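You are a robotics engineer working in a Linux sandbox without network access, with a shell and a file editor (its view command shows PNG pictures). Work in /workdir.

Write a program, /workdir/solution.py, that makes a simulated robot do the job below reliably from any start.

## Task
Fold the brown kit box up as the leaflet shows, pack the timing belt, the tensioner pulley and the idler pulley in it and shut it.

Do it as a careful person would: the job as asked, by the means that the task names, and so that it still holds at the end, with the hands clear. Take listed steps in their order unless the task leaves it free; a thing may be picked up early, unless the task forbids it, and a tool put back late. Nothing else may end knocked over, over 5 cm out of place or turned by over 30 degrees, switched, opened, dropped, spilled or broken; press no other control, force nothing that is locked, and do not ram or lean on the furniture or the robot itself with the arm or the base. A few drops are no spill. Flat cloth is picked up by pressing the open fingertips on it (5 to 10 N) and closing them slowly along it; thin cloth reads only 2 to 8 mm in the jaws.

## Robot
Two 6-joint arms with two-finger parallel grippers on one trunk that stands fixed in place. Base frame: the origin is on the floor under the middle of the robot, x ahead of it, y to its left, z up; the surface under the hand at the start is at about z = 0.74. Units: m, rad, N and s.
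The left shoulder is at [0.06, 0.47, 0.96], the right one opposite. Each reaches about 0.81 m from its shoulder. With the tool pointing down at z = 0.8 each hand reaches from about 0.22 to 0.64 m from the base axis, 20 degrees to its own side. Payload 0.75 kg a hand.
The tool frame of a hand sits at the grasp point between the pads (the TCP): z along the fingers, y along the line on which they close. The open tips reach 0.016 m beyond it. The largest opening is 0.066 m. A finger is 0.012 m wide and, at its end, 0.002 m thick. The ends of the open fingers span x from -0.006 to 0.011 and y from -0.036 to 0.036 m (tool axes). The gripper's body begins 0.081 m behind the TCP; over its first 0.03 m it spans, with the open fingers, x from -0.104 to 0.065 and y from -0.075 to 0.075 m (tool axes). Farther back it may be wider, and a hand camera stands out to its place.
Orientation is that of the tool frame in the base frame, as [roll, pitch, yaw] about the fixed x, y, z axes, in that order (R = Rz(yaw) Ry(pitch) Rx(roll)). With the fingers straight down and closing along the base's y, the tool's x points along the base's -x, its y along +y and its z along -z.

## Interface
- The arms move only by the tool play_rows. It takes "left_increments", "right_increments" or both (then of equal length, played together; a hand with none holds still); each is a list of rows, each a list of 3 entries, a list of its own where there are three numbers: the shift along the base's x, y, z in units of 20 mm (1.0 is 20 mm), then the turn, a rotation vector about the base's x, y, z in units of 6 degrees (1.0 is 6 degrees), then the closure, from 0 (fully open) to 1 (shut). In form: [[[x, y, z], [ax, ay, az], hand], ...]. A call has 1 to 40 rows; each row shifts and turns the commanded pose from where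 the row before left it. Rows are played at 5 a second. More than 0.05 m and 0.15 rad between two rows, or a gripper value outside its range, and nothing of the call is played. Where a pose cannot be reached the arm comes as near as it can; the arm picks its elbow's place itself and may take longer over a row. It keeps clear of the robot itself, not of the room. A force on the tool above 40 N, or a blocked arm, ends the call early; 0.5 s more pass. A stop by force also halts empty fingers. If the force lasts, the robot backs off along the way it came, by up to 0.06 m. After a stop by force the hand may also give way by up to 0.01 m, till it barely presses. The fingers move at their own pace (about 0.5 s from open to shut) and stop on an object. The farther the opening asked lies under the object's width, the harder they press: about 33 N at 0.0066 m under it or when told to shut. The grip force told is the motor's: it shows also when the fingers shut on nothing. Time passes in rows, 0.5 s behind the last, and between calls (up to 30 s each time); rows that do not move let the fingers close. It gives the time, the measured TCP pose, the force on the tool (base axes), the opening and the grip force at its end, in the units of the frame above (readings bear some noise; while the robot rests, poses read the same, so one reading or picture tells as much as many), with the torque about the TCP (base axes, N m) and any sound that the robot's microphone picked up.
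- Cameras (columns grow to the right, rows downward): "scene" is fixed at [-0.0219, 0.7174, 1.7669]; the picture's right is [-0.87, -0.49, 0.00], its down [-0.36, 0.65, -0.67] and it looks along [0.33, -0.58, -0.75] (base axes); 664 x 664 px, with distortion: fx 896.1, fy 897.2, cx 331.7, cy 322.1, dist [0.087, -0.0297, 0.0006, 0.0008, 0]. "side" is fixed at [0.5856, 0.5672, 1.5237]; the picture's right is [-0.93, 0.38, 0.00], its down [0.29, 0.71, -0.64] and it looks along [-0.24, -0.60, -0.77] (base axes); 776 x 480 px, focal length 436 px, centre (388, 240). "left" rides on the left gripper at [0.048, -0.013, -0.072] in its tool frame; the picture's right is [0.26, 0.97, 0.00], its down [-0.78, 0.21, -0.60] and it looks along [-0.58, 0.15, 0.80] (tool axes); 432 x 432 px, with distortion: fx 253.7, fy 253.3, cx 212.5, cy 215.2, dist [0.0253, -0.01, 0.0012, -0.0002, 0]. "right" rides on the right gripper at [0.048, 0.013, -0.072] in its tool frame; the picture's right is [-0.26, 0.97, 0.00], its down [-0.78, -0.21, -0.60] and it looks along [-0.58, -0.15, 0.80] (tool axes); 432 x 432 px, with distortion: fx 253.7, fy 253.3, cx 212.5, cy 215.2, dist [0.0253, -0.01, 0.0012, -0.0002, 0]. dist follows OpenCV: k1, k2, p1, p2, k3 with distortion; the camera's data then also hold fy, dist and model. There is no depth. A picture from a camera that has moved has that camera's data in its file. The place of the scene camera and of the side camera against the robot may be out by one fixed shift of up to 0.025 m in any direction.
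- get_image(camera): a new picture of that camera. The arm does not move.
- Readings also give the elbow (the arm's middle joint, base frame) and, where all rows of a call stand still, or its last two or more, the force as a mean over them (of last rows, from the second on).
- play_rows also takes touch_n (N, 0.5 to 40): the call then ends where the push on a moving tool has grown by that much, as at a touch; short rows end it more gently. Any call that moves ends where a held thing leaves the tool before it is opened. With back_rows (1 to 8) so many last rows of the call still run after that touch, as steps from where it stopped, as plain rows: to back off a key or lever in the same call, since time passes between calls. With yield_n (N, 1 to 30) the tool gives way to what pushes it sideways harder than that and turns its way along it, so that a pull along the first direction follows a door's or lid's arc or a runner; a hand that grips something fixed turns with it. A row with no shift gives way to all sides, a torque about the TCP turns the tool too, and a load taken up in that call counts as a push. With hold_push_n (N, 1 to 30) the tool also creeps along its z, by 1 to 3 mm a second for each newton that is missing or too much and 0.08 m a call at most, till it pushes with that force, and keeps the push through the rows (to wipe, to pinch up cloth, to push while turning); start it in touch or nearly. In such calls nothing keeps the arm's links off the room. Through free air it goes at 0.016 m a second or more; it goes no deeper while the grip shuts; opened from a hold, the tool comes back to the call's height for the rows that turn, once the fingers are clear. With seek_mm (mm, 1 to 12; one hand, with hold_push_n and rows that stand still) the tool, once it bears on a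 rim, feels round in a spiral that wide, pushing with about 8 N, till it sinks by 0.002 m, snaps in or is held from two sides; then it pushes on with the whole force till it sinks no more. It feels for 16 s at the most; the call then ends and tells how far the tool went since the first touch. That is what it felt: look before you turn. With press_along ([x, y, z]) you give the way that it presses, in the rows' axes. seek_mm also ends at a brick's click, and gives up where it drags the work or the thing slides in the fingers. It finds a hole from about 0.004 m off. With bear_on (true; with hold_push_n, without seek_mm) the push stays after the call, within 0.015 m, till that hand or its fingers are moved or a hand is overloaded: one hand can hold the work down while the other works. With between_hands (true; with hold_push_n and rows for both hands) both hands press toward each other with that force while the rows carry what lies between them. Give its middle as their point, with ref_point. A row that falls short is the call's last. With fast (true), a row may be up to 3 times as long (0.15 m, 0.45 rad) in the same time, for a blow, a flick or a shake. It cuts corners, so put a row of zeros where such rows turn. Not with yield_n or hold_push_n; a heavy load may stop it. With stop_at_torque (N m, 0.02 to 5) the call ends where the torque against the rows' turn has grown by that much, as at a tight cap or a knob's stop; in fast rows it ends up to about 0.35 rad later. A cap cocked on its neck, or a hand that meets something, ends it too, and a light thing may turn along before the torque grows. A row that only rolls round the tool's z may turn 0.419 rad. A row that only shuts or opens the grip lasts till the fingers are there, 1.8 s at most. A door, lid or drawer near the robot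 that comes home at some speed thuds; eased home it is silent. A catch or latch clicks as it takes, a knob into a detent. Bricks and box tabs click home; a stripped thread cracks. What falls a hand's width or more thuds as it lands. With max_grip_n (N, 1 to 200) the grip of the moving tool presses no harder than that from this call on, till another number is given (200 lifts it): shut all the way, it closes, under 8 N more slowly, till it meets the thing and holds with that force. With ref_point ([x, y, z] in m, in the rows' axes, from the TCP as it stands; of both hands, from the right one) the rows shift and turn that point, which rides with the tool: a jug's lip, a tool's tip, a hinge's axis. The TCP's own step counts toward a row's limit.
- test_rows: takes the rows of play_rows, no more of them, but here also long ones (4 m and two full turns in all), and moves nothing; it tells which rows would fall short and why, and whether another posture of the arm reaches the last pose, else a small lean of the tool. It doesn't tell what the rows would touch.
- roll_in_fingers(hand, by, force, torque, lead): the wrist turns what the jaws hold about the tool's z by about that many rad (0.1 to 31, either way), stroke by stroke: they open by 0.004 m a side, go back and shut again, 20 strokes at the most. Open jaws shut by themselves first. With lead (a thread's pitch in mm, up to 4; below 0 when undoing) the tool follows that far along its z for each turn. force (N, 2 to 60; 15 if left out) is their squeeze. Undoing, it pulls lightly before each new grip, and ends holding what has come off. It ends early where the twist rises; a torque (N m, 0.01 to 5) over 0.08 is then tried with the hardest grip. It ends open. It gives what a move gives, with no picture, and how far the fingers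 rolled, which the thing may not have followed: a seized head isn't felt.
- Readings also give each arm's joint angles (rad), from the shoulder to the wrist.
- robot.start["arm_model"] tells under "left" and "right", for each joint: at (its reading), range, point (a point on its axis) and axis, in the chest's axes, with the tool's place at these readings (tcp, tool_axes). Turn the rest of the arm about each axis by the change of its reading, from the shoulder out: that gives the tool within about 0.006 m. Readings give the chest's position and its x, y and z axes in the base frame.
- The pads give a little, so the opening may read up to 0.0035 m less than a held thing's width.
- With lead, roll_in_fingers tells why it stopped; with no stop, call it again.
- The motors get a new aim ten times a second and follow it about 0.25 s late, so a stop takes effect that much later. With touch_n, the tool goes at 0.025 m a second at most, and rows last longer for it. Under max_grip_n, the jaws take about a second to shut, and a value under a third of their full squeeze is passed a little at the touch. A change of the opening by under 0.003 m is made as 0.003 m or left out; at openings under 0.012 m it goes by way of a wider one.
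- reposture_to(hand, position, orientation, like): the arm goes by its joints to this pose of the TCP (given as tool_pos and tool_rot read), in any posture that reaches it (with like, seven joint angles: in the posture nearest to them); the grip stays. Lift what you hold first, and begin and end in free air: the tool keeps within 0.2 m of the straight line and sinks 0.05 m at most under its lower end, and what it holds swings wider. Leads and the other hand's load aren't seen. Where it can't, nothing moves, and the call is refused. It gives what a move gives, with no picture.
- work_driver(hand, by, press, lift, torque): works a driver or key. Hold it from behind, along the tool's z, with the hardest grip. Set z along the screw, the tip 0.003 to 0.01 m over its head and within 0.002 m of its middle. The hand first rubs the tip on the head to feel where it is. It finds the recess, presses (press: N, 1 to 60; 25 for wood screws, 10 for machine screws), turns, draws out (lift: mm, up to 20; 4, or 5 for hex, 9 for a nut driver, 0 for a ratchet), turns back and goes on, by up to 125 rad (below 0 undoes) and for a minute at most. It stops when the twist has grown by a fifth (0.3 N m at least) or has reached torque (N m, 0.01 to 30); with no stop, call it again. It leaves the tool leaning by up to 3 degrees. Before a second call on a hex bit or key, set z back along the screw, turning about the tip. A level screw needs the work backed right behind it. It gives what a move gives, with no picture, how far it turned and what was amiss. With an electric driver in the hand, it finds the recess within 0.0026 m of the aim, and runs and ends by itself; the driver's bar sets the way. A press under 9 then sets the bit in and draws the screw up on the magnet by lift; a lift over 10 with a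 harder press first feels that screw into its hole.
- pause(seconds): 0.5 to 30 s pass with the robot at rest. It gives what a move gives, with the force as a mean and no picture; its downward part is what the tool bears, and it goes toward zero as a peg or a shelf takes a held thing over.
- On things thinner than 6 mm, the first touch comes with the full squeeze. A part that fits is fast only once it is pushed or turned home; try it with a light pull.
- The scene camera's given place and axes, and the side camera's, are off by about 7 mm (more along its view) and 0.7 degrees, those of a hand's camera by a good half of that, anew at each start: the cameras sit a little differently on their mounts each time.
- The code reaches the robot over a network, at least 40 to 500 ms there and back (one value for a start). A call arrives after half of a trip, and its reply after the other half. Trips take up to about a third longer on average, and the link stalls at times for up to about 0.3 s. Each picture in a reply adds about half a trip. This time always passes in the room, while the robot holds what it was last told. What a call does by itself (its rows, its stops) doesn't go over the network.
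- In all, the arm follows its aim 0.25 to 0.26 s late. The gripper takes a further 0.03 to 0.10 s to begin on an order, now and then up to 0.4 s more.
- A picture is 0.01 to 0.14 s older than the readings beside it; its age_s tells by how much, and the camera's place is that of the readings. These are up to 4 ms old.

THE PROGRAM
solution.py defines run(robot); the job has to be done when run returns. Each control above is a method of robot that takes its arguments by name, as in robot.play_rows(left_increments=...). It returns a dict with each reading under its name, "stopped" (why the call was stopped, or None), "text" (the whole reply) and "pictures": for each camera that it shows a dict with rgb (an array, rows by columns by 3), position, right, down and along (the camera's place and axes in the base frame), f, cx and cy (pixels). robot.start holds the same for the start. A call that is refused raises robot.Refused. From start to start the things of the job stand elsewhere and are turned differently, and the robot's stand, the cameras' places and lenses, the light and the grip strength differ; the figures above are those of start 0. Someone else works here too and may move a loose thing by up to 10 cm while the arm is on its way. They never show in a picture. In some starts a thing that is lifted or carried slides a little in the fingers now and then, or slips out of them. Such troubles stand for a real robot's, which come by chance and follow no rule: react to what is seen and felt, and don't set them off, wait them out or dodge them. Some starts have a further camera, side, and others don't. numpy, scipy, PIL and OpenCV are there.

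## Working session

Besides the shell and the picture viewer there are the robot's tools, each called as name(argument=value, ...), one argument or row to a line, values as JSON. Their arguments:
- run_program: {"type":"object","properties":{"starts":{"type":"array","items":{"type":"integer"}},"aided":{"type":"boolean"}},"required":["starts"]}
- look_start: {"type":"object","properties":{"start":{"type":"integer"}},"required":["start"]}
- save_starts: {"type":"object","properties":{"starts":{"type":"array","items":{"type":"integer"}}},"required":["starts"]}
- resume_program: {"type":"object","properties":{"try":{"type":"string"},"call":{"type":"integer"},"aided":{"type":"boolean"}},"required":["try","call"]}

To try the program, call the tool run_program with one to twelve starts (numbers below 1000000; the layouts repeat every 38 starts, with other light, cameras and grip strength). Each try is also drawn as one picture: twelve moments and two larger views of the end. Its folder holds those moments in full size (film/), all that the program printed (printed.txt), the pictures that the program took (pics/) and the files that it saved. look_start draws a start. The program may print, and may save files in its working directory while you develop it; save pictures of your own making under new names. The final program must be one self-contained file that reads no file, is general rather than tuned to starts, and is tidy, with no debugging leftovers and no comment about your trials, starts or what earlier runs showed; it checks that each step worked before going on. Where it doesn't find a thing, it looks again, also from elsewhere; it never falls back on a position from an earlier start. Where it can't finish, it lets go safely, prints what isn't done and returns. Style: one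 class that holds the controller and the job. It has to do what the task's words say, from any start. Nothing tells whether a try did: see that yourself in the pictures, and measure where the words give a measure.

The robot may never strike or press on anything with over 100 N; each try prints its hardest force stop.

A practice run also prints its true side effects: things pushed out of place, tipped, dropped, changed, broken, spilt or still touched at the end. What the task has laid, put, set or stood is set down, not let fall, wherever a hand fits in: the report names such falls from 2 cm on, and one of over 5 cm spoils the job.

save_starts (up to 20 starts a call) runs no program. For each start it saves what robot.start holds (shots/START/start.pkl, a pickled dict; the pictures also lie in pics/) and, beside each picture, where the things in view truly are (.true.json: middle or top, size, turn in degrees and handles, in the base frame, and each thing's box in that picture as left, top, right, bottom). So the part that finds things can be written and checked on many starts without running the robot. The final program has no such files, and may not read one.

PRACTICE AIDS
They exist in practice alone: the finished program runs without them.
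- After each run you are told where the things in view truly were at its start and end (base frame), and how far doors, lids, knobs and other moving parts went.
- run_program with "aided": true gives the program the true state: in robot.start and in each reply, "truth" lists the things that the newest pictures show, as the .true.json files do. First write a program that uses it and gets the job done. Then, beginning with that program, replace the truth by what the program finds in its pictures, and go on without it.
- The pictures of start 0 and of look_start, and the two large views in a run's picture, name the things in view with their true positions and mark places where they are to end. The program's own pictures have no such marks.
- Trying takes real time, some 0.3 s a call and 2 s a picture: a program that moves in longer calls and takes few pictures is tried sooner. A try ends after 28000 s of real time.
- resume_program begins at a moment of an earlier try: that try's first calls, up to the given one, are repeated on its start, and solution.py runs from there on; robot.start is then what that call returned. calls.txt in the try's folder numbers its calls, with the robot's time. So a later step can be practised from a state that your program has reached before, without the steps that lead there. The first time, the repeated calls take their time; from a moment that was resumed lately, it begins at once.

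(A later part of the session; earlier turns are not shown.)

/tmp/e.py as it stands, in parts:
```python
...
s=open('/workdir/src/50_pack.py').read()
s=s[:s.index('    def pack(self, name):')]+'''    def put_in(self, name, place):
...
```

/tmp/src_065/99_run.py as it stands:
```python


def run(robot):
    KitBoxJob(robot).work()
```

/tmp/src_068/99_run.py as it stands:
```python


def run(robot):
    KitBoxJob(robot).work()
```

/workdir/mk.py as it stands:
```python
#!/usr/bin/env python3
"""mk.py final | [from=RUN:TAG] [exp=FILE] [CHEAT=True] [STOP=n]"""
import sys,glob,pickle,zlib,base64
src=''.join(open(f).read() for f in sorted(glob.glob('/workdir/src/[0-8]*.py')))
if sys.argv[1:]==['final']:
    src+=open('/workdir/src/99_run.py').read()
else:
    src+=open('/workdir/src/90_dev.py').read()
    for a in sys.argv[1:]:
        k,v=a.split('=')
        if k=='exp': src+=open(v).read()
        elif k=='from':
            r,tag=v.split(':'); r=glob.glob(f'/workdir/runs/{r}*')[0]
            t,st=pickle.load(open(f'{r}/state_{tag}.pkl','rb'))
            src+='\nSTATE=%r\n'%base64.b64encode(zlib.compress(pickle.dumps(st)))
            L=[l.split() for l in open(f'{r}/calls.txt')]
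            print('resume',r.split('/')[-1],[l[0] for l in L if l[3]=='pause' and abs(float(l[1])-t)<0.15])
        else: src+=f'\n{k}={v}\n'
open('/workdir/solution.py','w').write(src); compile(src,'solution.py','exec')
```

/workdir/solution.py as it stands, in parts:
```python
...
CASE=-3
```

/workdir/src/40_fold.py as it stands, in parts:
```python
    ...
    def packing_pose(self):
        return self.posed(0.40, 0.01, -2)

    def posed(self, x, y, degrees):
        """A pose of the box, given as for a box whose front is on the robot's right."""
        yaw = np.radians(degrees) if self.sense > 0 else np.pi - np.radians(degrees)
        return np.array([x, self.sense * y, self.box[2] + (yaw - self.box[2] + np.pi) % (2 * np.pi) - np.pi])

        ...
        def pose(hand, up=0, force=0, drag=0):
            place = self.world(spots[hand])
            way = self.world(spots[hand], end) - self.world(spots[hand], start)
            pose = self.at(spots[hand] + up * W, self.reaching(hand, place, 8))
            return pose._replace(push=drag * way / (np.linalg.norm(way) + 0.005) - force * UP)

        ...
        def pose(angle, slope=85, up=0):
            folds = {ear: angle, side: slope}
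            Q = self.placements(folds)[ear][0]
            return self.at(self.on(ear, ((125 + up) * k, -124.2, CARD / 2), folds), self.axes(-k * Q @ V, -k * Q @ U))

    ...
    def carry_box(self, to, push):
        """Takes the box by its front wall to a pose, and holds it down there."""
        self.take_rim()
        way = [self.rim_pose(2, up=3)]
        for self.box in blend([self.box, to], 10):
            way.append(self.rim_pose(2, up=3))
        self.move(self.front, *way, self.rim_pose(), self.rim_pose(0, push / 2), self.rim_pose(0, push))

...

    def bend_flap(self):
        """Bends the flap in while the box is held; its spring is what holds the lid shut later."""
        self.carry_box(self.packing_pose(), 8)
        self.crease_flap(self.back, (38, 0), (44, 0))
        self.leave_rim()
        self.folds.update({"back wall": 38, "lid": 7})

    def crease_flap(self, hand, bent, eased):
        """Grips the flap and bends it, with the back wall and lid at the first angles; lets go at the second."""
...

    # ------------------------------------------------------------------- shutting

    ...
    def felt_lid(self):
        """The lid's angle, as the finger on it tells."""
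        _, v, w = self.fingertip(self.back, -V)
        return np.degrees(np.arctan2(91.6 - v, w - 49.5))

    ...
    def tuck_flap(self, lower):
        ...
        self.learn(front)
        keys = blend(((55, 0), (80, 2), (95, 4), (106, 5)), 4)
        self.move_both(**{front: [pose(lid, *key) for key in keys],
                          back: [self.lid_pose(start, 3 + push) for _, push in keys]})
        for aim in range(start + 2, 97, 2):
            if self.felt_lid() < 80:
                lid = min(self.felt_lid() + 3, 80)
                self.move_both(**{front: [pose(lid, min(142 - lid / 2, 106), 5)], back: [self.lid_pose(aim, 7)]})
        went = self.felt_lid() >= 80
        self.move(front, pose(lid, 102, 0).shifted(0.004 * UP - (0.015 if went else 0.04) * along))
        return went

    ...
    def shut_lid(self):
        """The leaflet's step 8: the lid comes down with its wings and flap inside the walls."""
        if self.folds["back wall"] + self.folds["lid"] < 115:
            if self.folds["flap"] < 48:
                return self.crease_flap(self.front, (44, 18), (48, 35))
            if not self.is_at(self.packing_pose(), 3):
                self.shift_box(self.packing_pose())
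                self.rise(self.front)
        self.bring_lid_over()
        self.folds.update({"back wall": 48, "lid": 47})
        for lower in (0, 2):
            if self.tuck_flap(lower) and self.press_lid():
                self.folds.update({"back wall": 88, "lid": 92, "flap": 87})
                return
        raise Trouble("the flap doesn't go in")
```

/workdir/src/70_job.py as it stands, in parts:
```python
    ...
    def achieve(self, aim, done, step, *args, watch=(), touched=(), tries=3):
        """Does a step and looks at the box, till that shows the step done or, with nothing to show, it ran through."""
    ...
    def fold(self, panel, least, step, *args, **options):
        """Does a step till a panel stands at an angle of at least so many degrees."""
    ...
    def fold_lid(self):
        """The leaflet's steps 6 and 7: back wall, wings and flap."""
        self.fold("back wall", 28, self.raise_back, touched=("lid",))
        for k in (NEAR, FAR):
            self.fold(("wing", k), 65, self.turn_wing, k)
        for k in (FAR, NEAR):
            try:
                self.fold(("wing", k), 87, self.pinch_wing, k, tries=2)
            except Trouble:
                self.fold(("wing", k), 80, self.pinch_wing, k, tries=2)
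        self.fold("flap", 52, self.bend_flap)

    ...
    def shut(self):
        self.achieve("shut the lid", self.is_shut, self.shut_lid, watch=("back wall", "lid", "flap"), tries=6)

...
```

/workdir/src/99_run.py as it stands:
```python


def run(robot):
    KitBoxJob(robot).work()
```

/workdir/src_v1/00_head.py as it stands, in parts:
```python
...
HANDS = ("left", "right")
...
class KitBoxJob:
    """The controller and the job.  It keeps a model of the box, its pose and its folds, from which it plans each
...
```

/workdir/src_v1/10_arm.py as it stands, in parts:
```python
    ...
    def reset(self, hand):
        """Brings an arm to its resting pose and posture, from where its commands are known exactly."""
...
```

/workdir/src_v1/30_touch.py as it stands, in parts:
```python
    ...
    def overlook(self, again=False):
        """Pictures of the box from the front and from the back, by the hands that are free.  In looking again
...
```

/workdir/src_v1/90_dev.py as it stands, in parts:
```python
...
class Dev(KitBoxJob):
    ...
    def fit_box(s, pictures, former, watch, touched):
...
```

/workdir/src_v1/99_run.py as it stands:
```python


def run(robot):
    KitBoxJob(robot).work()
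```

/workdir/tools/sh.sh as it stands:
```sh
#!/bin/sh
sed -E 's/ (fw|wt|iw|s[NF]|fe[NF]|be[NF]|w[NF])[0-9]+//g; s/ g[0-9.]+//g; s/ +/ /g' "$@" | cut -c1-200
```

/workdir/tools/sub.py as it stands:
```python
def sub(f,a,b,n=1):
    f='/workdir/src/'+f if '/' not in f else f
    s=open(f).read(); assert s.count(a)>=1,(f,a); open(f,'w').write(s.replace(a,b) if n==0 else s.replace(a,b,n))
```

resume_program(
  try="083_start1008",
  call=506,
  aided=true,
)

```text
start 1008: the program crashed; ended at 1212 s after 9 calls; force stops 0; side effects: none; picture: runs/092_start1008/film.png
truly, at the start (base frame, m): brown kit box middle [0.397, 0.009, 0.741], turned 24.0 degrees; timing belt middle [0.632, 0.473, 0.751], turned -92.0 degrees; brown kit box inside top [0.396, 0.01, 0.743], turned 24.0 degrees; tensioner pulley middle [0.557, -0.3, 0.751], turned -161.0 degrees; idler pulley middle [0.369, -0.287, 0.751], turned -12.0 degrees; brown kit box left front ear middle [0.334, -0.147, 0.741], turned to -0.0 degrees (shut 90.0, open 0.0); brown kit box inner wall middle [0.466, -0.147, 0.741], turned to 0.0 degrees (shut 90.0, open 0.0); brown kit box wall top middle [0.455, -0.122, 0.741], turned to -0.0 degrees (shut 90.0, open 0.0); brown kit box front wall middle [0.444, -0.097, 0.741], turned to -0.0 degrees (shut 90.0, open 0.0); brown kit box back wall middle [0.35, 0.115, 0.741], turned to -0.0 degrees (shut 90.0, open 0.0); brown kit box lid middle [0.305, 0.216, 0.741], turned to -0.0 degrees (shut 90.0, open 0.0); brown kit box left side middle [0.287, -0.04, 0.741], turned to 0.0 degrees (shut 90.0, open 0.0); brown kit box left back ear middle [0.24, 0.065, 0.741], turned to 0.0 degrees (shut 90.0, open 0.0); brown kit box left lid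 wing middle [0.203, 0.174, 0.741], turned to 0.0 degrees (shut 90.0, open 0.0); brown kit box right back ear middle [0.461, 0.163, 0.741], turned to 0.0 degrees (shut 90.0, open 0.0); brown kit box right lid wing middle [0.405, 0.263, 0.741], turned to 0.0 degrees (shut 90.0, open 0.0)
truly, at the end (base frame, m): brown kit box middle [0.4, 0.007, 0.741], turned -3.0 degrees; timing belt middle [0.402, 0.042, 0.754], turned 178.0 degrees; brown kit box inside top [0.4, 0.009, 0.743], turned -3.0 degrees; tensioner pulley middle [0.358, -0.02, 0.754], turned -100.0 degrees; idler pulley middle [0.436, -0.024, 0.754], turned 34.0 degrees; brown kit box lid flap middle [0.411, 0.253, 0.912], turned to 64.3 degrees (shut 90.0, open 0.0); brown kit box wall top middle [0.396, -0.081, 0.79], turned to 81.8 degrees (shut 90.0, open 0.0); brown kit box front wall middle [0.396, -0.085, 0.766], turned to 89.5 degrees (shut 90.0, open 0.0); brown kit box inner wall middle [0.396, -0.078, 0.767], turned to 97.3 degrees (shut 90.0, open 0.0); brown kit box left front ear middle [0.329, -0.078, 0.765], turned to 89.6 degrees (shut 90.0, open 0.0); brown kit box left lid wing middle [0.317, 0.191, 0.848], turned to 93.6 degrees (shut 90.0, open 0.0); brown kit box lid middle [0.408, 0.198, 0.832], turned to 6.9 degrees (shut 90.0, open 0.0); brown kit box right front ear middle [0.463, -0.084, 0.766], turned to 89.6 degrees (shut 90.0, open 0.0); brown kit box right lid wing middle [0.499, 0.183, 0.848], turned to 92.1 degrees (shut 90.0, open 0.0); brown kit box left side middle [0.303, 0.011, 0.766], turned to 90.2 degrees (shut 90.0, open 0.0); brown kit box right side middle [0.497, 0.003, 0.766], turned to 89.1 degrees (shut 90.0, open 0.0)
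truly, parts that move: brown kit box left front ear turns from 90 (shut) to 0 (open) degrees: -0 at the start, -0 to 89.6 on the way, 89.6 at the end; brown kit box inner wall turns from 90 (shut) to 0 (open) degrees: 0 at the start, 0 to 97.3 on the way, 97.3 at the end; brown kit box wall top turns from 90 (shut) to 0 (open) degrees: -0 at the start, -0 to 81.8 on the way, 81.8 at the end; brown kit box front wall turns from 90 (shut) to 0 (open) degrees: -0 at the start, -0 to 89.5 on the way, 89.5 at the end; brown kit box back wall turns from 90 (shut) to 0 (open) degrees: -0 at the start, -0 to 37.9 on the way, 37.9 at the end; brown kit box lid turns from 90 (shut) to 0 (open) degrees: -0 at the start, -0 to 6.9 on the way, 6.9 at the end; brown kit box left side turns from 90 (shut) to 0 (open) degrees: 0 at the start, 0 to 90.2 on the way, 90.2 at the end; brown kit box left back ear turns from 90 (shut) to 0 (open) degrees: 0 at the start, 0 to 86.3 on the way, 86.3 at the end
Traceback (most recent call last):
  File "solution.py", line 1703, in run
    try: experiment(s) if 'experiment' in globals() else s.work()
         ~~~~~~~~~~^^^
  File "solution.py", line 1716, in experiment
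    s.achieve("shut the lid", s.is_shut, s.shut_lid, watch=("back wall", "lid", "flap"), tries=2)
    ~~~~~~~~~^^^^^^^^^^^^^^^^^^^^^^^^^^^^^^^^^^^^^^^^^^^^^^^^^^^^^^^^^^^^^^^^^^^^^^^^^^^^^^^^^^^^
  File "solution.py", line 1661, in achieve
    s.count -= 1; s.mark(s.count + 1); s.count += 1; s.stepname = step.__name__
                  ~~~~~~^^^^^^^^^^^^^
  File "solution.py", line 1635, in mark
    pickle.dump((s.reading['t'], s.state()), open(f'state_{tag}.pkl', 'wb'))
    ~~~~~~~~~~~^^^^^^^^^^^^^^^^^^^^^^^^^^^^^^^^^^^^^^^^^^^^^^^^^^^^^^^^^^^^^
AttributeError: Can't get local object 'experiment.<locals>.<lambda>'
```

```bash
cd /workdir && tools/sh.sh runs/092*/log.txt | tail -n +8
```

```text
(no output)
```

```bash
cd /workdir && cat > /tmp/exp_bias.py <<'E'

_felt = KitBoxJob.felt_lid
KitBoxJob.felt_lid = lambda s: _felt(s) + CASE
def experiment(s):
    for h in HANDS: s.reset(h)
    s.overlook()
    s.achieve("shut the lid", s.is_shut, s.shut_lid, watch=("back wall", "lid", "flap"), tries=3)
E
./mk.py from=083_start1008:x exp=/tmp/exp_bias.py CASE=3
```

```text
resume 083_start1008 []
```

resume_program(
  try="083_start1008",
  call=506,
  aided=true,
)

```text
start 1008: the program ran to its end; ended at 1294 s after 41 calls; force stops 0; side effects: none; picture: runs/093_start1008/film.png
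truly, at the start (base frame, m): brown kit box middle [0.397, 0.009, 0.741], turned 24.0 degrees; timing belt middle [0.632, 0.473, 0.751], turned -92.0 degrees; brown kit box inside top [0.396, 0.01, 0.743], turned 24.0 degrees; tensioner pulley middle [0.557, -0.3, 0.751], turned -161.0 degrees; idler pulley middle [0.369, -0.287, 0.751], turned -12.0 degrees; brown kit box left front ear middle [0.334, -0.147, 0.741], turned to -0.0 degrees (shut 90.0, open 0.0); brown kit box inner wall middle [0.466, -0.147, 0.741], turned to 0.0 degrees (shut 90.0, open 0.0); brown kit box wall top middle [0.455, -0.122, 0.741], turned to -0.0 degrees (shut 90.0, open 0.0); brown kit box front wall middle [0.444, -0.097, 0.741], turned to -0.0 degrees (shut 90.0, open 0.0); brown kit box back wall middle [0.35, 0.115, 0.741], turned to -0.0 degrees (shut 90.0, open 0.0); brown kit box lid middle [0.305, 0.216, 0.741], turned to -0.0 degrees (shut 90.0, open 0.0); brown kit box left side middle [0.287, -0.04, 0.741], turned to 0.0 degrees (shut 90.0, open 0.0); brown kit box left back ear middle [0.24, 0.065, 0.741], turned to 0.0 degrees (shut 90.0, open 0.0); brown kit box left lid wing middle [0.203, 0.174, 0.741], turned to 0.0 degrees (shut 90.0, open 0.0); brown kit box right back ear middle [0.461, 0.163, 0.741], turned to 0.0 degrees (shut 90.0, open 0.0); brown kit box right lid wing middle [0.405, 0.263, 0.741], turned to 0.0 degrees (shut 90.0, open 0.0)
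truly, at the end (base frame, m): brown kit box middle [0.399, 0.0, 0.741], turned -3.0 degrees; brown kit box wall top middle [0.395, -0.088, 0.79], turned to 81.8 degrees (shut 90.0, open 0.0); brown kit box front wall middle [0.395, -0.091, 0.766], turned to 89.5 degrees (shut 90.0, open 0.0); brown kit box inner wall middle [0.395, -0.084, 0.767], turned to 97.2 degrees (shut 90.0, open 0.0); brown kit box lid flap middle [0.395, -0.081, 0.766], turned to 88.9 degrees (shut 90.0, open 0.0); brown kit box right front ear middle [0.462, -0.091, 0.766], turned to 89.6 degrees (shut 90.0, open 0.0); brown kit box lid middle [0.4, 0.005, 0.788], turned to 91.3 degrees (shut 90.0, open 0.0); brown kit box left lid wing middle [0.309, 0.007, 0.769], turned to 93.6 degrees (shut 90.0, open 0.0); brown kit box left side middle [0.303, 0.005, 0.766], turned to 90.1 degrees (shut 90.0, open 0.0); brown kit box right lid wing middle [0.491, -0.002, 0.769], turned to 92.1 degrees (shut 90.0, open 0.0); brown kit box right side middle [0.496, -0.004, 0.766], turned to 89.3 degrees (shut 90.0, open 0.0); brown kit box back wall middle [0.404, 0.092, 0.766], turned to 90.0 degrees (shut 90.0, open 0.0); box leaflet middle [0.71, 0.061, 0.873], turned -90.0 degrees
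truly, parts that move: brown kit box left front ear turns from 90 (shut) to 0 (open) degrees: -0 at the start, -0 to 89.6 on the way, 89.6 at the end; brown kit box inner wall turns from 90 (shut) to 0 (open) degrees: 0 at the start, 0 to 97.3 on the way, 97.2 at the end; brown kit box wall top turns from 90 (shut) to 0 (open) degrees: -0 at the start, -0 to 81.8 on the way, 81.8 at the end; brown kit box front wall turns from 90 (shut) to 0 (open) degrees: -0 at the start, -0 to 89.5 on the way, 89.5 at the end; brown kit box back wall turns from 90 (shut) to 0 (open) degrees: -0 at the start, -0 to 90.5 on the way, 90 at the end; brown kit box lid turns from 90 (shut) to 0 (open) degrees: -0 at the start, -0 to 91.3 on the way, 91.3 at the end; brown kit box left side turns from 90 (shut) to 0 (open) degrees: 0 at the start, 0 to 90.2 on the way, 90.1 at the end; brown kit box left back ear turns from 90 (shut) to 0 (open) degrees: 0 at the start, 0 to 90.1 on the way, 89.6 at the end
steps 1
```

```bash
cd /workdir && tools/sh.sh runs/093*/log.txt | tail -n +8; ./mk.py from=083_start1008:x exp=/tmp/exp_bias.py CASE=-3
```

```text
 .tuck_flap:1266 B[ 1.8 65.8 59.6] e[ 1.6 -0.3 4.3] F[-5 7 4] | box [ 0 -1] -1 bw90 lid62 flap64
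 .tuck_flap:1268 B[ 2. 65.2 58.2] e[ 1.9 -0.3 3.7] F[-5 7 4] | box [ 0 -1] -1 bw90 lid64 flap64
 .tuck_flap:1274 F[ -0.6 -104.1 102.3] e[-0.6 1. -0.9] F[-4 -2 2] | box [ 0 -1] -1 bw90 lid64 flap64
 .tuck_flap:1277 F[ 4.4 -73.5 92.9] e[4.3 0. 4.2] F[-4 -6 2] B[ 2. 64.2 57.7] e[ 1.9 -1.4 3.3] F[-4 8 2] | box [ 0 -2] -1 bw90 lid64 flap107
 .tuck_flap:1282 F[ 4.4 -74.6 84.9] e[4.3 0.8 5.1] F[ 1 -1 4] B[ 2.2 64.1 57.5] e[ 2.1 -0.9 4. ] F[-5 7 2] | box [ 0 -2] -1 bw90 lid66 flap108
 .tuck_flap:1282 F[ 5.6 -76.2 81.3] e[ 5.5 -0.4 4. ] F[ 1 -1 2] B[ 2.4 63.2 56.6] e[ 2.3 -1.2 4. ] F[-6 8 4] | box [ 0 -2] -1 bw90 lid68 flap107
 .tuck_flap:1282 F[ 5.2 -77.3 76. ] e[ 5.1 -0.3 3.5] F[ 1 -2 3] B[ 2.7 62.8 56.1] e[ 2.6 -1. 4.4] F[-6 9 4] | box [ 0 -2] -1 bw90 lid69 flap107
 .tuck_flap:1282 F[ 5.2 -77.9 72.3] e[ 5.1 -0. 3.3] F[ 1 -1 1] B[ 2.7 62.4 54.7] e[ 2.6 -0.9 4. ] F[-5 7 4] | box [ 0 -2] -1 bw90 lid71 flap106
 .tuck_flap:1282 F[ 5.6 -79.2 67. ] e[ 5.5 -0.1 3.5] F[ 0 -3 2] B[ 2.8 61.9 54.1] e[ 2.7 -0.9 4.4] F[-7 9 5] | box [ 0 -2] -1 bw90 lid73 flap106
 .tuck_flap:1282 F[ 5.4 -79.6 63. ] e[5.3 0.2 4. ] F[ 1 -1 2] B[ 3.7 61.1 53.2] e[ 3.6 -1.3 4.6] F[-6 9 2] | box [ 0 -2] -1 bw90 lid75 flap106
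 .tuck_flap:1282 F[ 5.1 -80.1 59. ] e[5. 0.2 4.6] F[ 2 -1 2] B[ 3.5 60.9 52.4] e[ 3.3 -1. 4.8] F[-6 8 4] | box [ 0 -2] -1 bw90 lid76 flap106
 .tuck_flap:1282 F[ 5. -80.9 58.1] e[ 4.8 -0.5 3.6] F[ 1 -2 1] B[ 3.7 60.5 51.7] e[ 3.6 -1.1 5.2] F[-6 9 2] | box [ 0 -2] -1 bw90 lid78 flap106
 .tuck_flap:1284 F[ 2.7 -94.9 60.3] e[2.7 0.5 1.9] F[ 4 4 -3] | box [-1 -4] -1 bw90 lid78 flap96
 .press_lid:1296 F[ 1. -60.6 63.5] e[ 1.1 0.2 -0.8] F[0 0 3] | box [-1 -5] -1 bw90 lid85 flap94
 .press_lid:1300 F[ 1.2 -61.2 53.6] e[ 1.2 0.2 -0. ] F[1 2 3] | box [-1 -5] -1 bw90 lid88 flap92
 .press_lid:1302 F[ 1. -61.7 50.4] e[ 1. -0.3 -0.6] F[-1 1 3] | box [-1 -5] -1 bw90 lid90 flap90
 .press_lid:1306 B[ 2.6 93.8 78.8] e[2.5 1.6 1.2] F[ 6 -5 -2] | box [-1 -7] -1 bw90 lid91 flap89
 .press_lid:1307 F[ 1.3 -61.9 70.5] e[ 1.3 -0.5 -0.5] F[ 0 0 -3] | box [-1 -7] -1 bw90 lid91 flap89
 seen [-1 -8 -1] bw90 lid90 flap67(89)(94)(92) [0 0
resume 083_start1008 []
```

resume_program(
  try="083_start1008",
  call=506,
  aided=true,
)

```text
start 1008: the program ran to its end; ended at 1300 s after 46 calls; force stops 0; side effects: none; picture: runs/094_start1008/film.png
truly, at the start (base frame, m): brown kit box middle [0.397, 0.009, 0.741], turned 24.0 degrees; timing belt middle [0.632, 0.473, 0.751], turned -92.0 degrees; brown kit box inside top [0.396, 0.01, 0.743], turned 24.0 degrees; tensioner pulley middle [0.557, -0.3, 0.751], turned -161.0 degrees; idler pulley middle [0.369, -0.287, 0.751], turned -12.0 degrees; brown kit box left front ear middle [0.334, -0.147, 0.741], turned to -0.0 degrees (shut 90.0, open 0.0); brown kit box inner wall middle [0.466, -0.147, 0.741], turned to 0.0 degrees (shut 90.0, open 0.0); brown kit box wall top middle [0.455, -0.122, 0.741], turned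 to -0.0 degrees (shut 90.0, open 0.0); brown kit box front wall middle [0.444, -0.097, 0.741], turned to -0.0 degrees (shut 90.0, open 0.0); brown kit box back wall middle [0.35, 0.115, 0.741], turned to -0.0 degrees (shut 90.0, open 0.0); brown kit box lid middle [0.305, 0.216, 0.741], turned to -0.0 degrees (shut 90.0, open 0.0); brown kit box left side middle [0.287, -0.04, 0.741], turned to 0.0 degrees (shut 90.0, open 0.0); brown kit box left back ear middle [0.24, 0.065, 0.741], turned to 0.0 degrees (shut 90.0, open 0.0); brown kit box left lid wing middle [0.203, 0.174, 0.741], turned to 0.0 degrees (shut 90.0, open 0.0); brown kit box right back ear middle [0.461, 0.163, 0.741], turned to 0.0 degrees (shut 90.0, open 0.0); brown kit box right lid wing middle [0.405, 0.263, 0.741], turned to 0.0 degrees (shut 90.0, open 0.0)
truly, at the end (base frame, m): brown kit box middle [0.402, -0.001, 0.741], turned -3.0 degrees; brown kit box wall top middle [0.397, -0.09, 0.79], turned to 81.8 degrees (shut 90.0, open 0.0); brown kit box front wall middle [0.397, -0.093, 0.766], turned to 89.5 degrees (shut 90.0, open 0.0); brown kit box inner wall middle [0.398, -0.086, 0.767], turned to 97.2 degrees (shut 90.0, open 0.0); brown kit box right front ear middle [0.465, -0.093, 0.766], turned to 89.6 degrees (shut 90.0, open 0.0); brown kit box lid middle [0.402, 0.004, 0.787], turned to 91.7 degrees (shut 90.0, open 0.0); brown kit box left lid wing middle [0.311, 0.005, 0.768], turned to 93.6 degrees (shut 90.0, open 0.0); brown kit box left side middle [0.305, 0.003, 0.766], turned to 90.1 degrees (shut 90.0, open 0.0); brown kit box right lid wing middle [0.493, -0.003, 0.768], turned to 92.1 degrees (shut 90.0, open 0.0); brown kit box right side middle [0.498, -0.006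, 0.766], turned to 89.3 degrees (shut 90.0, open 0.0); brown kit box back wall middle [0.406, 0.09, 0.766], turned to 90.0 degrees (shut 90.0, open 0.0); box leaflet middle [0.71, 0.061, 0.873], turned -90.0 degrees
truly, parts that move: brown kit box left front ear turns from 90 (shut) to 0 (open) degrees: -0 at the start, -0 to 89.6 on the way, 89.6 at the end; brown kit box inner wall turns from 90 (shut) to 0 (open) degrees: 0 at the start, 0 to 97.3 on the way, 97.2 at the end; brown kit box wall top turns from 90 (shut) to 0 (open) degrees: -0 at the start, -0 to 81.8 on the way, 81.8 at the end; brown kit box front wall turns from 90 (shut) to 0 (open) degrees: -0 at the start, -0 to 89.5 on the way, 89.5 at the end; brown kit box back wall turns from 90 (shut) to 0 (open) degrees: -0 at the start, -0 to 90.5 on the way, 90 at the end; brown kit box lid turns from 90 (shut) to 0 (open) degrees: -0 at the start, -0 to 91.7 on the way, 91.7 at the end; brown kit box left side turns from 90 (shut) to 0 (open) degrees: 0 at the start, 0 to 90.2 on the way, 90.1 at the end; brown kit box left back ear turns from 90 (shut) to 0 (open) degrees: 0 at the start, 0 to 90.1 on the way, 89.6 at the end
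steps 1
```

```bash
cd /workdir && tools/sh.sh runs/094*/log.txt | tail -n +8
```

```text
 .tuck_flap:1266 B[ 1.3 65.7 60.3] e[ 1.2 -0.3 5. ] F[-4 6 3] | box [ 0 -1] -1 bw90 lid61 flap64
 .tuck_flap:1268 B[ 1.2 65.3 58.8] e[ 1.1 -0.2 4.3] F[-4 4 4] | box [ 0 -1] -1 bw90 lid63 flap64
 .tuck_flap:1268 B[ 1.1 64.6 57.3] e[ 1. -0.4 3.8] F[-5 5 4] | box [ 0 -1] -1 bw90 lid66 flap64
 .tuck_flap:1268 B[ 1.3 64.4 56. ] e[ 1.2 -0. 3.5] F[-5 5 2] | box [ 0 -1] -1 bw90 lid68 flap64
 .tuck_flap:1274 F[ -0.6 -102.3 109.7] e[-0.6 1.1 1. ] F[-4 -4 1] | box [ 0 -1] -1 bw90 lid68 flap64
 .tuck_flap:1277 F[ 8.7 -75.4 94.9] e[ 8.5 -3.1 1.2] F[-3 -9 3] B[ 1.3 64.4 55.9] e[ 1.3 -0.1 3.4] F[-6 10 4] | box [ 0 -1] -1 bw89 lid70 flap102
 .tuck_flap:1282 F[ 7.4 -76.1 89. ] e[ 7.2 -2.2 1.5] F[ 1 -2 2] B[ 1.5 64. 55. ] e[1.4 0.1 3.3] F[-5 9 3] | box [ 0 -1] -1 bw89 lid72 flap105
 .tuck_flap:1282 F[ 8.5 -77.6 82.9] e[ 8.3 -2.5 1. ] F[ 0 -4 3] B[ 1.7 63.3 54.1] e[ 1.6 -0.1 3.5] F[-6 9 3] | box [ 0 -1] -1 bw90 lid73 flap105
 .tuck_flap:1282 F[ 8.4 -79. 77.7] e[ 8.1 -3. 0.6] F[ 1 -3 2] B[ 1.9 62.5 53.6] e[ 1.8 -0.4 3.9] F[-6 10 4] | box [ 0 -1] -1 bw90 lid74 flap105
 .tuck_flap:1282 F[ 8.4 -79.9 73.1] e[ 8.2 -3. -0. ] F[-1 -4 2] B[ 1.8 61.8 52.8] e[ 1.8 -0.7 4.2] F[-6 10 5] | box [ 0 -1] -1 bw90 lid75 flap106
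 .tuck_flap:1282 F[ 8.4 -80.6 69.3] e[ 8.1 -2.6 0.6] F[ 1 -3 2] B[ 2. 61.6 52.7] e[ 1.8 -0.5 5.1] F[-6 10 5] | box [ 0 -1] -1 bw90 lid76 flap106
 .tuck_flap:1282 F[ 7.7 -81.6 66.4] e[ 7.5 -3. 0.4] F[ 1 -3 1] B[ 2.8 60.7 52. ] e[ 2.6 -1. 5.5] F[-6 11 4] | box [ 0 -2] -1 bw90 lid78 flap105
 .tuck_flap:1282 F[ 7.8 -82.3 62.2] e[ 7.6 -2.9 0.5] F[ 0 -3 1] B[ 3.2 60.4 51.3] e[ 3. -0.9 5.9] F[-6 11 4] | box [ 0 -2] -1 bw90 lid80 flap104
 .tuck_flap:1282 F[ 7.2 -83.1 57.8] e[ 7. -3.1 0.1] F[ 2 -3 2] B[ 3.3 60.2 50.2] e[ 3.1 -0.8 5.9] F[-8 10 5] | box [ 1 -2] -1 bw90 lid81 flap103
 .tuck_flap:1282 F[ 7. -83.9 53.3] e[ 6.8 -3.6 -1.1] F[ 0 -5 1] B[ 3.5 59.6 49.1] e[ 3.3 -1.2 6. ] F[-7 11 6] | box [ 1 -2] -1 bw90 lid83 flap101
 .tuck_flap:1282 F[ 8.2 -85.3 53.2] e[ 7.9 -4.9 -1.2] F[ 0 -5 2] B[ 5.4 58.1 48.9] e[ 5.1 -2.5 8.1] F[-3 9 8] | box [ 2 -3] -1 bw90 lid83 flap102
 .tuck_flap:1282 F[ 8.9 -86. 52.7] e[ 8.6 -5.6 -1.7] F[ 0 -5 1] B[ 5.8 57. 48.2] e[ 5.4 -3.5 9.5] F[ 2 7 11] | box [ 2 -4] -1 bw90 lid84 flap102
 .tuck_flap:1284 F[ 2.1 -93.4 57.2] e[ 2.1 2. -1.2] F[ 4 4 -3] | box [ 2 -8] -1 bw90 lid84 flap94
 .press_lid:1296 F[ 0.4 -62.1 62. ] e[ 0.5 -1.4 -2.3] F[0 0 2] | box [ 2 -8] -1 bw90 lid85 flap94
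 .press_lid:1300 F[ 0.6 -62.3 52.5] e[ 0.6 -0.9 -1.2] F[0 1 3] | box [ 2 -8] -1 bw90 lid89 flap91
 .press_lid:1302 F[ 0.5 -62.5 49.6] e[ 0.5 -1. -1.3] F[1 1 3] | box [ 2 -8] -1 bw90 lid90 flap90
 .press_lid:1306 B[ 1.3 93.6 78.1] e[1.3 1.4 0.6] F[ 5 -5 -2] | box [ 2 -8] -1 bw90 lid91 flap89
 .press_lid:1307 F[ 1.6 -62. 69.6] e[ 1.6 -0.5 -1.4] F[-1 0 -3] | box [ 2 -8] -1 bw90 lid92 flap88
 seen [ 2 -9 0] bw90 lid90 flap68(88)(94) [0 1
```

```bash
cd /workdir && PYTHONPATH=tools python3 - <<'E'
from sub import sub
sub('src/40_fold.py','went = self.felt_lid() >= 80','went = self.felt_lid() > 79')
E
cat > /tmp/exp_flat.py <<'E'

def experiment(s):
    s.folds.update({"back wall": 48, "lid": 47}); former = dict(s.folds, **{"back wall": 38, "lid": 7})
    s.folds.update({"back wall": 88, "lid": 92, "flap": 87})
    for h in HANDS: s.reset(h)
    s.fit_box(s.overlook(), former, ("back wall", "lid", "flap"), ())
    s.shut()
E
./mk.py from=083_start1008:x exp=/tmp/exp_flat.py
```

```text
resume 083_start1008 []
```

resume_program(
  try="083_start1008",
  call=548,
  aided=true,
)

```text
start 1008: the program crashed; ended at 1542 s after 126 calls; force stops 0; side effects: none; picture: runs/095_start1008/film.png
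truly, at the start (base frame, m): brown kit box middle [0.397, 0.009, 0.741], turned 24.0 degrees; timing belt middle [0.632, 0.473, 0.751], turned -92.0 degrees; brown kit box inside top [0.396, 0.01, 0.743], turned 24.0 degrees; tensioner pulley middle [0.557, -0.3, 0.751], turned -161.0 degrees; idler pulley middle [0.369, -0.287, 0.751], turned -12.0 degrees; brown kit box left front ear middle [0.334, -0.147, 0.741], turned to -0.0 degrees (shut 90.0, open 0.0); brown kit box inner wall middle [0.466, -0.147, 0.741], turned to 0.0 degrees (shut 90.0, open 0.0); brown kit box wall top middle [0.455, -0.122, 0.741], turned to -0.0 degrees (shut 90.0, open 0.0); brown kit box front wall middle [0.444, -0.097, 0.741], turned to -0.0 degrees (shut 90.0, open 0.0); brown kit box back wall middle [0.35, 0.115, 0.741], turned to -0.0 degrees (shut 90.0, open 0.0); brown kit box lid middle [0.305, 0.216, 0.741], turned to -0.0 degrees (shut 90.0, open 0.0); brown kit box left side middle [0.287, -0.04, 0.741], turned to 0.0 degrees (shut 90.0, open 0.0); brown kit box left back ear middle [0.24, 0.065, 0.741], turned to 0.0 degrees (shut 90.0, open 0.0); brown kit box left lid wing middle [0.203, 0.174, 0.741], turned to 0.0 degrees (shut 90.0, open 0.0); brown kit box right back ear middle [0.461, 0.163, 0.741], turned to 0.0 degrees (shut 90.0, open 0.0); brown kit box right lid wing middle [0.405, 0.263, 0.741], turned to 0.0 degrees (shut 90.0, open 0.0)
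truly, at the end (base frame, m): brown kit box middle [0.412, 0.072, 0.741], turned -4.0 degrees; timing belt middle [0.415, 0.107, 0.754], turned 177.0 degrees; brown kit box inside top [0.412, 0.074, 0.743], turned -4.0 degrees; tensioner pulley middle [0.369, 0.046, 0.754], turned -101.0 degrees; idler pulley middle [0.448, 0.04, 0.754], turned 33.0 degrees; brown kit box lid flap middle [0.42, 0.201, 0.966], turned to 26.2 degrees (shut 90.0, open 0.0); brown kit box wall top middle [0.406, -0.016, 0.79], turned to 82.0 degrees (shut 90.0, open 0.0); brown kit box front wall middle [0.406, -0.019, 0.766], turned to 89.5 degrees (shut 90.0, open 0.0); brown kit box inner wall middle [0.406, -0.012, 0.767], turned to 97.1 degrees (shut 90.0, open 0.0); brown kit box lid middle [0.42, 0.203, 0.862], turned to 41.0 degrees (shut 90.0, open 0.0); brown kit box right lid wing middle [0.511, 0.179, 0.866], turned to 91.5 degrees (shut 90.0, open 0.0); brown kit box right side middle [0.509, 0.066, 0.766], turned to 89.1 degrees (shut 90.0, open 0.0); brown kit box left lid wing middle [0.328, 0.191, 0.866], turned to 93.1 degrees (shut 90.0, open 0.0); brown kit box left side middle [0.316, 0.079, 0.766], turned to 90.1 degrees (shut 90.0, open 0.0); brown kit box right back ear middle [0.487, 0.157, 0.766], turned to 88.2 degrees (shut 90.0, open 0.0); brown kit box back wall middle [0.419, 0.181, 0.759], turned to 45.3 degrees (shut 90.0, open 0.0)
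truly, parts that move: brown kit box left front ear turns from 90 (shut) to 0 (open) degrees: -0 at the start, -0 to -0 on the way, -0 at the end; brown kit box inner wall turns from 90 (shut) to 0 (open) degrees: 0 at the start, 0 to 97.1 on the way, 97.1 at the end; brown kit box wall top turns from 90 (shut) to 0 (open) degrees: -0 at the start, -0 to 82 on the way, 82 at the end; brown kit box front wall turns from 90 (shut) to 0 (open) degrees: -0 at the start, -0 to 89.5 on the way, 89.5 at the end; brown kit box back wall turns from 90 (shut) to 0 (open) degrees: -0 at the start, -0 to 90.5 on the way, 45.3 at the end; brown kit box lid turns from 90 (shut) to 0 (open) degrees: -0 at the start, -0 to 89.2 on the way, 41 at the end; brown kit box left side turns from 90 (shut) to 0 (open) degrees: 0 at the start, 0 to 90.1 on the way, 90.1 at the end; brown kit box left back ear turns from 90 (shut) to 0 (open) degrees: 0 at the start, 0 to 87.1 on the way, 86.7 at the end
Trouble on the way to shut the lid: the jaws missed the card.
Trouble on the way to shut the lid: the jaws missed the card.
Trouble on the way to shut the lid: the jaws missed the card.
Trouble on the way to shut the lid: the jaws missed the card.
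Trouble on the way to shut the lid: the jaws missed the card.
Traceback (most recent call last):
  File "solution.py", line 1703, in run
    try: experiment(s) if 'experiment' in globals() else s.work()
         ~~~~~~~~~~^^^
  File "solution.py", line 1715, in experiment
    s.shut()
    ~~~~~~^^
  File "solution.py", line 1583, in shut
    self.achieve("shut the lid", self.is_shut, self.shut_lid, watch=("back wall", "lid", "flap"), tries=6)
    ~~~~~~~~~~~~^^^^^^^^^^^^^^^^^^^^^^^^^^^^^^^^^^^^^^^^^^^^^^^^^^^^^^^^^^^^^^^^^^^^^^^^^^^^^^^^^^^^^^^^^^
  File "solution.py", line 1666, in achieve
    try: super().achieve(aim, done, step, *args, **k)
         ~~~~~~~~~~~~~~~^^^^^^^^^^^^^^^^^^^^^^^^^^^^^
  File "solution.py", line 1505, in achieve
    raise Trouble(f"could not {aim}")
<run_path>.Trouble: could not shut the lid
```

```bash
cd /workdir; tools/sh.sh runs/095*/log.txt | grep -v "tuck_flap:1282"
```

```text
 >> taken
 seen [ 2 -10 0] bw48 lid57(53) flap6(16) [0 1
1 shut_lid t=1308
 .crease_flap:1212 F[ -6.9 48.4 253. ] e[ -6.9 -10.5 -5.1] F[-3 -6 -1] | box [0 1] -1 bw50 lid53 flap16
 .crease_flap:1213 F[ -5. 63.5 216.5] e[-4.9 -9.4 -4.1] F[-1 -5 0] | box [0 1] -1 bw50 lid53 flap16
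 .crease_flap:1214 F[ -4.9 66.9 211.9] e[-4.9 -6. -8.7] F[1 2 0] | box [0 1] -1 bw44 lid64 flap3
 .crease_flap:1215 F[ -4.8 183.4 238.9] e[-3.3 -4.1 57.6] F[17 27 16] | box [-1 63] -3 bw48 lid32 flap63
 .crease_flap:1217 F[ 4. 176.1 247.9] e[ 6. 46.8 30.2] F[17 27 17] | box [ 7 74] -2 bw49 lid33 flap61
 .crease_flap:1218 F[ 3.9 176.2 248.7] e[ 5.9 90.6 6.7] F[17 27 18] | box [ 7 75] -2 bw45 lid41 flap26
 seen [ 7 77 -1] bw46 lid40 flap23(26) [ 0 -2
 seen [0 0 0] bw46 lid41 flap21(26) [ 0 -1
 .crease_flap:1212 F[-58.7 4.1 215.5] e[ -58.7 -113.7 -47.8] F[2 1 1] | box [ 0 -1] -1 bw45 lid41 flap26
 .crease_flap:1213 F[-57.9 15.8 177.6] e[ -57.8 -114.1 -47.5] F[ 0 0 -3] | box [ 0 -1] -1 bw45 lid41 flap26
 .crease_flap:1214 F[-58. 15. 175.] e[ -57.9 -114.8 -50.1] F[ 0 1 -2] | box [ 0 -1] -1 bw45 lid41 flap26
 TROUBLE the jaws missed the card ['shut_lid:1315', 'crease_flap:1214', 'grip_card:809']
 .let_go:838 B[ 51.6 238. 281.1] e[-0.1 -0.3 -0.1] F[-6 1 -2] | box [ 0 -1] -1 bw45 lid41 flap26
 .let_go:839 B[ 50.8 249.5 329.7] e[-0.7 -1.9 0.3] F[-8 1 -3] | box [ 0 -1] -1 bw45 lid41 flap26
 .let_go:838 F[-57.2 14.3 165.6] e[ 0.9 -0.5 -9.4] F[ 1 0 -3] | box [ 0 -1] -1 bw45 lid41 flap26
 .let_go:839 F[-64. -16.7 224. ] e[4.7 3.4 1.1] F[3 9 1] | box [ 0 -1] -1 bw45 lid41 flap26
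 seen [ 0 -1 0] bw45 lid41 flap25 [0 0
 seen [0 0 0] bw45 lid41 flap24 [0 0
 .crease_flap:1212 F[-56. 13.9 217.1] e[ -55.9 -104. -44.7] F[-1 -2 1] | box [0 0] -1 bw45 lid41 flap26
 .crease_flap:1213 F[-54.3 25.3 181.3] e[ -54.2 -106.5 -43. ] F[ 2 2 -2] | box [0 0] -1 bw45 lid41 flap26
 .crease_flap:1214 F[-54.9 23.9 180.6] e[ -54.7 -107.9 -43.7] F[ 0 -1 -1] | box [0 0] -1 bw45 lid41 flap26
 TROUBLE the jaws missed the card ['shut_lid:1315', 'crease_flap:1214', 'grip_card:809']
 .let_go:838 B[ 53.4 235.9 281.1] e[ 0.6 -0.2 0.1] F[-5 1 -1] | box [0 0] -1 bw45 lid41 flap26
 .let_go:839 B[ 52.2 248.3 328.6] e[-0.4 -0.8 -0.6] F[-7 1 -4] | box [0 0] -1 bw45 lid41 flap26
 .let_go:838 F[-53. 22.3 184.9] e[ 1.9 -1.6 4.3] F[-4 -4 1] | box [0 0] -1 bw45 lid41 flap26
 .let_go:839 F[-59.6 -5.7 228.4] e[4.7 5.3 0.8] F[3 7 1] | box [0 0] -1 bw45 lid41 flap26
 seen [0 0 0] bw45 lid41 flap26 [0 0
 seen [0 0 0] bw45 lid41 flap24(88) [0 0
 .crease_flap:1212 F[-55.7 15. 220.3] e[ -55.7 -103. -41.5] F[-1 -4 0] | box [0 0] -1 bw45 lid41 flap26
 .crease_flap:1213 F[-53.5 24. 175.2] e[ -53.4 -107.7 -49. ] F[ 3 5 -2] | box [0 0] -1 bw45 lid41 flap26
 .crease_flap:1214 F[-54.5 24. 186.7] e[ -54.5 -107.9 -37.6] F[-3 -4 -1] | box [0 0] -1 bw45 lid41 flap26
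 TROUBLE the jaws missed the card ['shut_lid:1315', 'crease_flap:1214', 'grip_card:809']
 .let_go:838 B[ 52. 235.9 280.8] e[-0. 0.1 0.1] F[-6 0 -3] | box [0 0] -1 bw45 lid41 flap26
 .let_go:839 B[ 51.3 249.9 330.3] e[-0.4 1.1 1.4] F[-7 1 -3] | box [0 0] -1 bw45 lid41 flap26
 .let_go:838 F[-50.9 22.7 175.1] e[ 3.6 -1. -11.6] F[ 2 5 -1] | box [0 0] -1 bw45 lid41 flap26
 .let_go:839 F[-60.4 -7.5 233.6] e[ 3.7 3.7 -0. ] F[-1 0 -1] | box [0 0] -1 bw45 lid41 flap26
 seen [0 0 0] bw45 lid41 flap26 [0 0
 seen [0 0 0] bw45 lid41 flap23(26)(88) [0 0
 .crease_flap:1212 F[-58.8 11.2 216.5] e[ -58.8 -106.7 -45.7] F[-1 -4 0] | box [0 0] -1 bw45 lid41 flap26
 .crease_flap:1213 F[-57.7 20.9 189.9] e[ -57.7 -110.1 -34.6] F[-1 -2 1] | box [0 0] -1 bw45 lid41 flap26
 .crease_flap:1214 F[-58.1 21.7 192.2] e[ -58.1 -109.4 -32.3] F[-1 -1 0] | box [0 0] -1 bw45 lid41 flap26
 TROUBLE the jaws missed the card ['shut_lid:1315', 'crease_flap:1214', 'grip_card:809']
 .let_go:838 B[ 54. 236.1 281.9] e[ 1.1 -0.1 0.7] F[-7 1 -2] | box [0 0] -1 bw45 lid41 flap26
 .let_go:839 B[ 52.1 248.8 329.3] e[-0.5 -0.5 -0.2] F[-7 1 -4] | box [0 0] -1 bw45 lid41 flap26
 .let_go:838 F[-58.6 20.2 195.5] e[-0.5 -1.5 3.3] F[ 0 1 -3] | box [0 0] -1 bw45 lid41 flap26
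 .let_go:839 F[-62.9 -9.8 244.9] e[5.8 4.8 5.5] F[ 6 12 3] | box [0 0] -1 bw45 lid41 flap26
 seen [0 0 0] bw45 lid41 flap25 [0 0
 seen [0 0 0] bw45 lid41 flap24(88) [0 0
 .crease_flap:1212 F[-56.4 12.6 203.5] e[ -56.3 -104.7 -58.5] F[5 9 0] | box [0 0] -1 bw45 lid41 flap26
 .crease_flap:1213 F[-55.6 22.2 190.9] e[ -55.6 -108.8 -33.6] F[-2 -6 0] | box [0 0] -1 bw45 lid41 flap26
 .crease_flap:1214 F[-55.7 22.4 191. ] e[ -55.7 -108.6 -33.5] F[-1 -3 0] | box [0 0] -1 bw45 lid41 flap26
 TROUBLE the jaws missed the card ['shut_lid:1315', 'crease_flap:1214', 'grip_card:809']
 .let_go:838 B[ 51.8 236.3 282.2] e[ 0.6 -0.4 0.3] F[-4 1 -2] | box [0 0] -1 bw45 lid41 flap26
 .let_go:839 B[ 51.6 249.6 329.5] e[ 0.7 -0.3 -0.6] F[-7 1 -3] | box [0 0] -1 bw45 lid41 flap26
 .let_go:838 F[-56.3 21.8 200.9] e[-0.7 -0.8 9.8] F[-1 -1 -1] | box [0 0] -1 bw45 lid41 flap26
 .let_go:839 F[-61.6 -8.7 242.1] e[4.3 4.5 4.1] F[ 6 12 3] | box [0 0] -1 bw45 lid41 flap26
 seen [0 0 0] bw45 lid41 flap24 [0 0
 seen [0 0 0] bw45 lid41 flap24(88) [0 0
```

```bash
cd /workdir && grep -n "def packing_pose" -B8 -A3 src/*.py | cut -c1-150; PYTHONPATH=tools python3 - <<'E'
from sub import sub
f='src/40_fold.py'
t=open(f).read(); o=open('src_v1/40_fold.py').read()
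m='    # ------------------------------------------------------------------- shutting'
t=t[:t.index('    def bend_flap(self):')]+o[o.index('    def bend_flap(self):'):o.index(m)]+t[t.index(m):]
open(f,'w').write(t)
sub(f,'''    def bend_flap(self):
        """Grips the flap and bends it in; its spring is what holds the lid shut later."""''','''    def bend_flap(self, box):
        """Bends the flap in, with the box in that pose; the flap's spring is what holds the lid shut later."""''')
sub(f,'''        self.carry_box(self.packing_pose(), 8)
        grip = pose(*start)''','''        self.carry_box(box, 8)
        grip = pose(*start)''')
sub(f,'''                return self.crease_flap(self.front, (44, 18), (48, 35))''','''                return self.bend_flap(self.posed(0.38, 0.13, -2))''')
sub('src/70_job.py','self.fold("flap", 52, self.bend_flap)','self.fold("flap", 52, self.bend_flap, self.packing_pose())')
E
sed -i 's/    s.shut()/    s.achieve("shut the lid", s.is_shut, s.shut_lid, watch=("back wall", "lid", "flap"), tries=3)/' /tmp/exp_flat.py; ./mk.py from=083_start1008:x exp=/tmp/exp_flat.py
```

```text
src/40_fold.py-1-
src/40_fold.py-2-    # ------------------------------------------------------------ sides and ears
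src/40_fold.py-3-
src/40_fold.py-4-    def bench_pose(self):
src/40_fold.py-5-        """Where the blank is folded: in front of the robot, its front toward one hand and its lid toward the other."""
src/40_fold.py-6-        return self.posed(0.422, -0.08, 0)
src/40_fold.py-7-
src/40_fold.py:8:    def packing_pose(self):
src/40_fold.py-9-        return self.posed(0.40, 0.01, -2)
src/40_fold.py-10-
src/40_fold.py-11-    def posed(self, x, y, degrees):
resume 083_start1008 []
```

resume_program(
  try="083_start1008",
  call=548,
  aided=true,
)

```text
start 1008: the program crashed; ended at 1539 s after 125 calls; force stops 0; side effects: none; picture: runs/096_start1008/film.png
truly, at the start (base frame, m): brown kit box middle [0.397, 0.009, 0.741], turned 24.0 degrees; timing belt middle [0.632, 0.473, 0.751], turned -92.0 degrees; brown kit box inside top [0.396, 0.01, 0.743], turned 24.0 degrees; tensioner pulley middle [0.557, -0.3, 0.751], turned -161.0 degrees; idler pulley middle [0.369, -0.287, 0.751], turned -12.0 degrees; brown kit box left front ear middle [0.334, -0.147, 0.741], turned to -0.0 degrees (shut 90.0, open 0.0); brown kit box inner wall middle [0.466, -0.147, 0.741], turned to 0.0 degrees (shut 90.0, open 0.0); brown kit box wall top middle [0.455, -0.122, 0.741], turned to -0.0 degrees (shut 90.0, open 0.0); brown kit box front wall middle [0.444, -0.097, 0.741], turned to -0.0 degrees (shut 90.0, open 0.0); brown kit box back wall middle [0.35, 0.115, 0.741], turned to -0.0 degrees (shut 90.0, open 0.0); brown kit box lid middle [0.305, 0.216, 0.741], turned to -0.0 degrees (shut 90.0, open 0.0); brown kit box left side middle [0.287, -0.04, 0.741], turned to 0.0 degrees (shut 90.0, open 0.0); brown kit box left back ear middle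 [0.24, 0.065, 0.741], turned to 0.0 degrees (shut 90.0, open 0.0); brown kit box left lid wing middle [0.203, 0.174, 0.741], turned to 0.0 degrees (shut 90.0, open 0.0); brown kit box right back ear middle [0.461, 0.163, 0.741], turned to 0.0 degrees (shut 90.0, open 0.0); brown kit box right lid wing middle [0.405, 0.263, 0.741], turned to 0.0 degrees (shut 90.0, open 0.0)
truly, at the end (base frame, m): brown kit box middle [0.414, -0.046, 0.741], turned -6.0 degrees; timing belt middle [0.417, -0.013, 0.754], turned 175.0 degrees; brown kit box inside top [0.414, -0.045, 0.743], turned -6.0 degrees; tensioner pulley middle [0.37, -0.072, 0.754], turned -103.0 degrees; idler pulley middle [0.448, -0.08, 0.754], turned 31.0 degrees; brown kit box lid flap middle [0.421, 0.026, 0.961], turned to 42.1 degrees (shut 90.0, open 0.0); brown kit box wall top middle [0.406, -0.135, 0.79], turned to 83.0 degrees (shut 90.0, open 0.0); brown kit box front wall middle [0.405, -0.138, 0.766], turned to 89.4 degrees (shut 90.0, open 0.0); brown kit box inner wall middle [0.406, -0.131, 0.767], turned to 96.1 degrees (shut 90.0, open 0.0); brown kit box lid middle [0.424, 0.058, 0.864], turned to 49.4 degrees (shut 90.0, open 0.0); brown kit box right lid wing middle [0.514, 0.03, 0.864], turned to 91.3 degrees (shut 90.0, open 0.0); brown kit box right side middle [0.511, -0.056, 0.766], turned to 88.9 degrees (shut 90.0, open 0.0); brown kit box left lid wing middle [0.332, 0.048, 0.864], turned to 92.6 degrees (shut 90.0, open 0.0); brown kit box left side middle [0.318, -0.037, 0.766], turned to 89.9 degrees (shut 90.0, open 0.0); brown kit box right back ear middle [0.492, 0.035, 0.766], turned to 88.2 degrees (shut 90.0, open 0.0); brown kit box back wall middle [0.424, 0.06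, 0.76], turned to 51.5 degrees (shut 90.0, open 0.0)
truly, parts that move: brown kit box left front ear turns from 90 (shut) to 0 (open) degrees: -0 at the start, -0 to 89.6 on the way, 89.6 at the end; brown kit box inner wall turns from 90 (shut) to 0 (open) degrees: 0 at the start, 0 to 97.7 on the way, 96.1 at the end; brown kit box wall top turns from 90 (shut) to 0 (open) degrees: -0 at the start, -0 to 83.7 on the way, 83 at the end; brown kit box front wall turns from 90 (shut) to 0 (open) degrees: -0 at the start, -0 to 90.5 on the way, 89.4 at the end; brown kit box back wall turns from 90 (shut) to 0 (open) degrees: -0 at the start, -0 to 91.3 on the way, 51.5 at the end; brown kit box lid turns from 90 (shut) to 0 (open) degrees: -0 at the start, -0 to 67.6 on the way, 49.4 at the end; brown kit box left side turns from 90 (shut) to 0 (open) degrees: 0 at the start, 0 to 90.1 on the way, 89.9 at the end; brown kit box left back ear turns from 90 (shut) to 0 (open) degrees: 0 at the start, 0 to 109.7 on the way, 87 at the end
Trouble on the way to shut the lid: the flap doesn't go in.
Traceback (most recent call last):
  File "solution.py", line 1698, in run
    try: experiment(s) if 'experiment' in globals() else s.work()
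         ~~~~~~~~~~^^^
  File "solution.py", line 1710, in experiment
    s.achieve("shut the lid", s.is_shut, s.shut_lid, watch=("back wall", "lid", "flap"), tries=3)
    ~~~~~~~~~^^^^^^^^^^^^^^^^^^^^^^^^^^^^^^^^^^^^^^^^^^^^^^^^^^^^^^^^^^^^^^^^^^^^^^^^^^^^^^^^^^^^
  File "solution.py", line 1661, in achieve
    try: super().achieve(aim, done, step, *args, **k)
         ~~~~~~~~~~~~~~~^^^^^^^^^^^^^^^^^^^^^^^^^^^^^
  File "solution.py", line 1500, in achieve
    raise Trouble(f"could not {aim}")
<run_path>.Trouble: could not shut the lid
```

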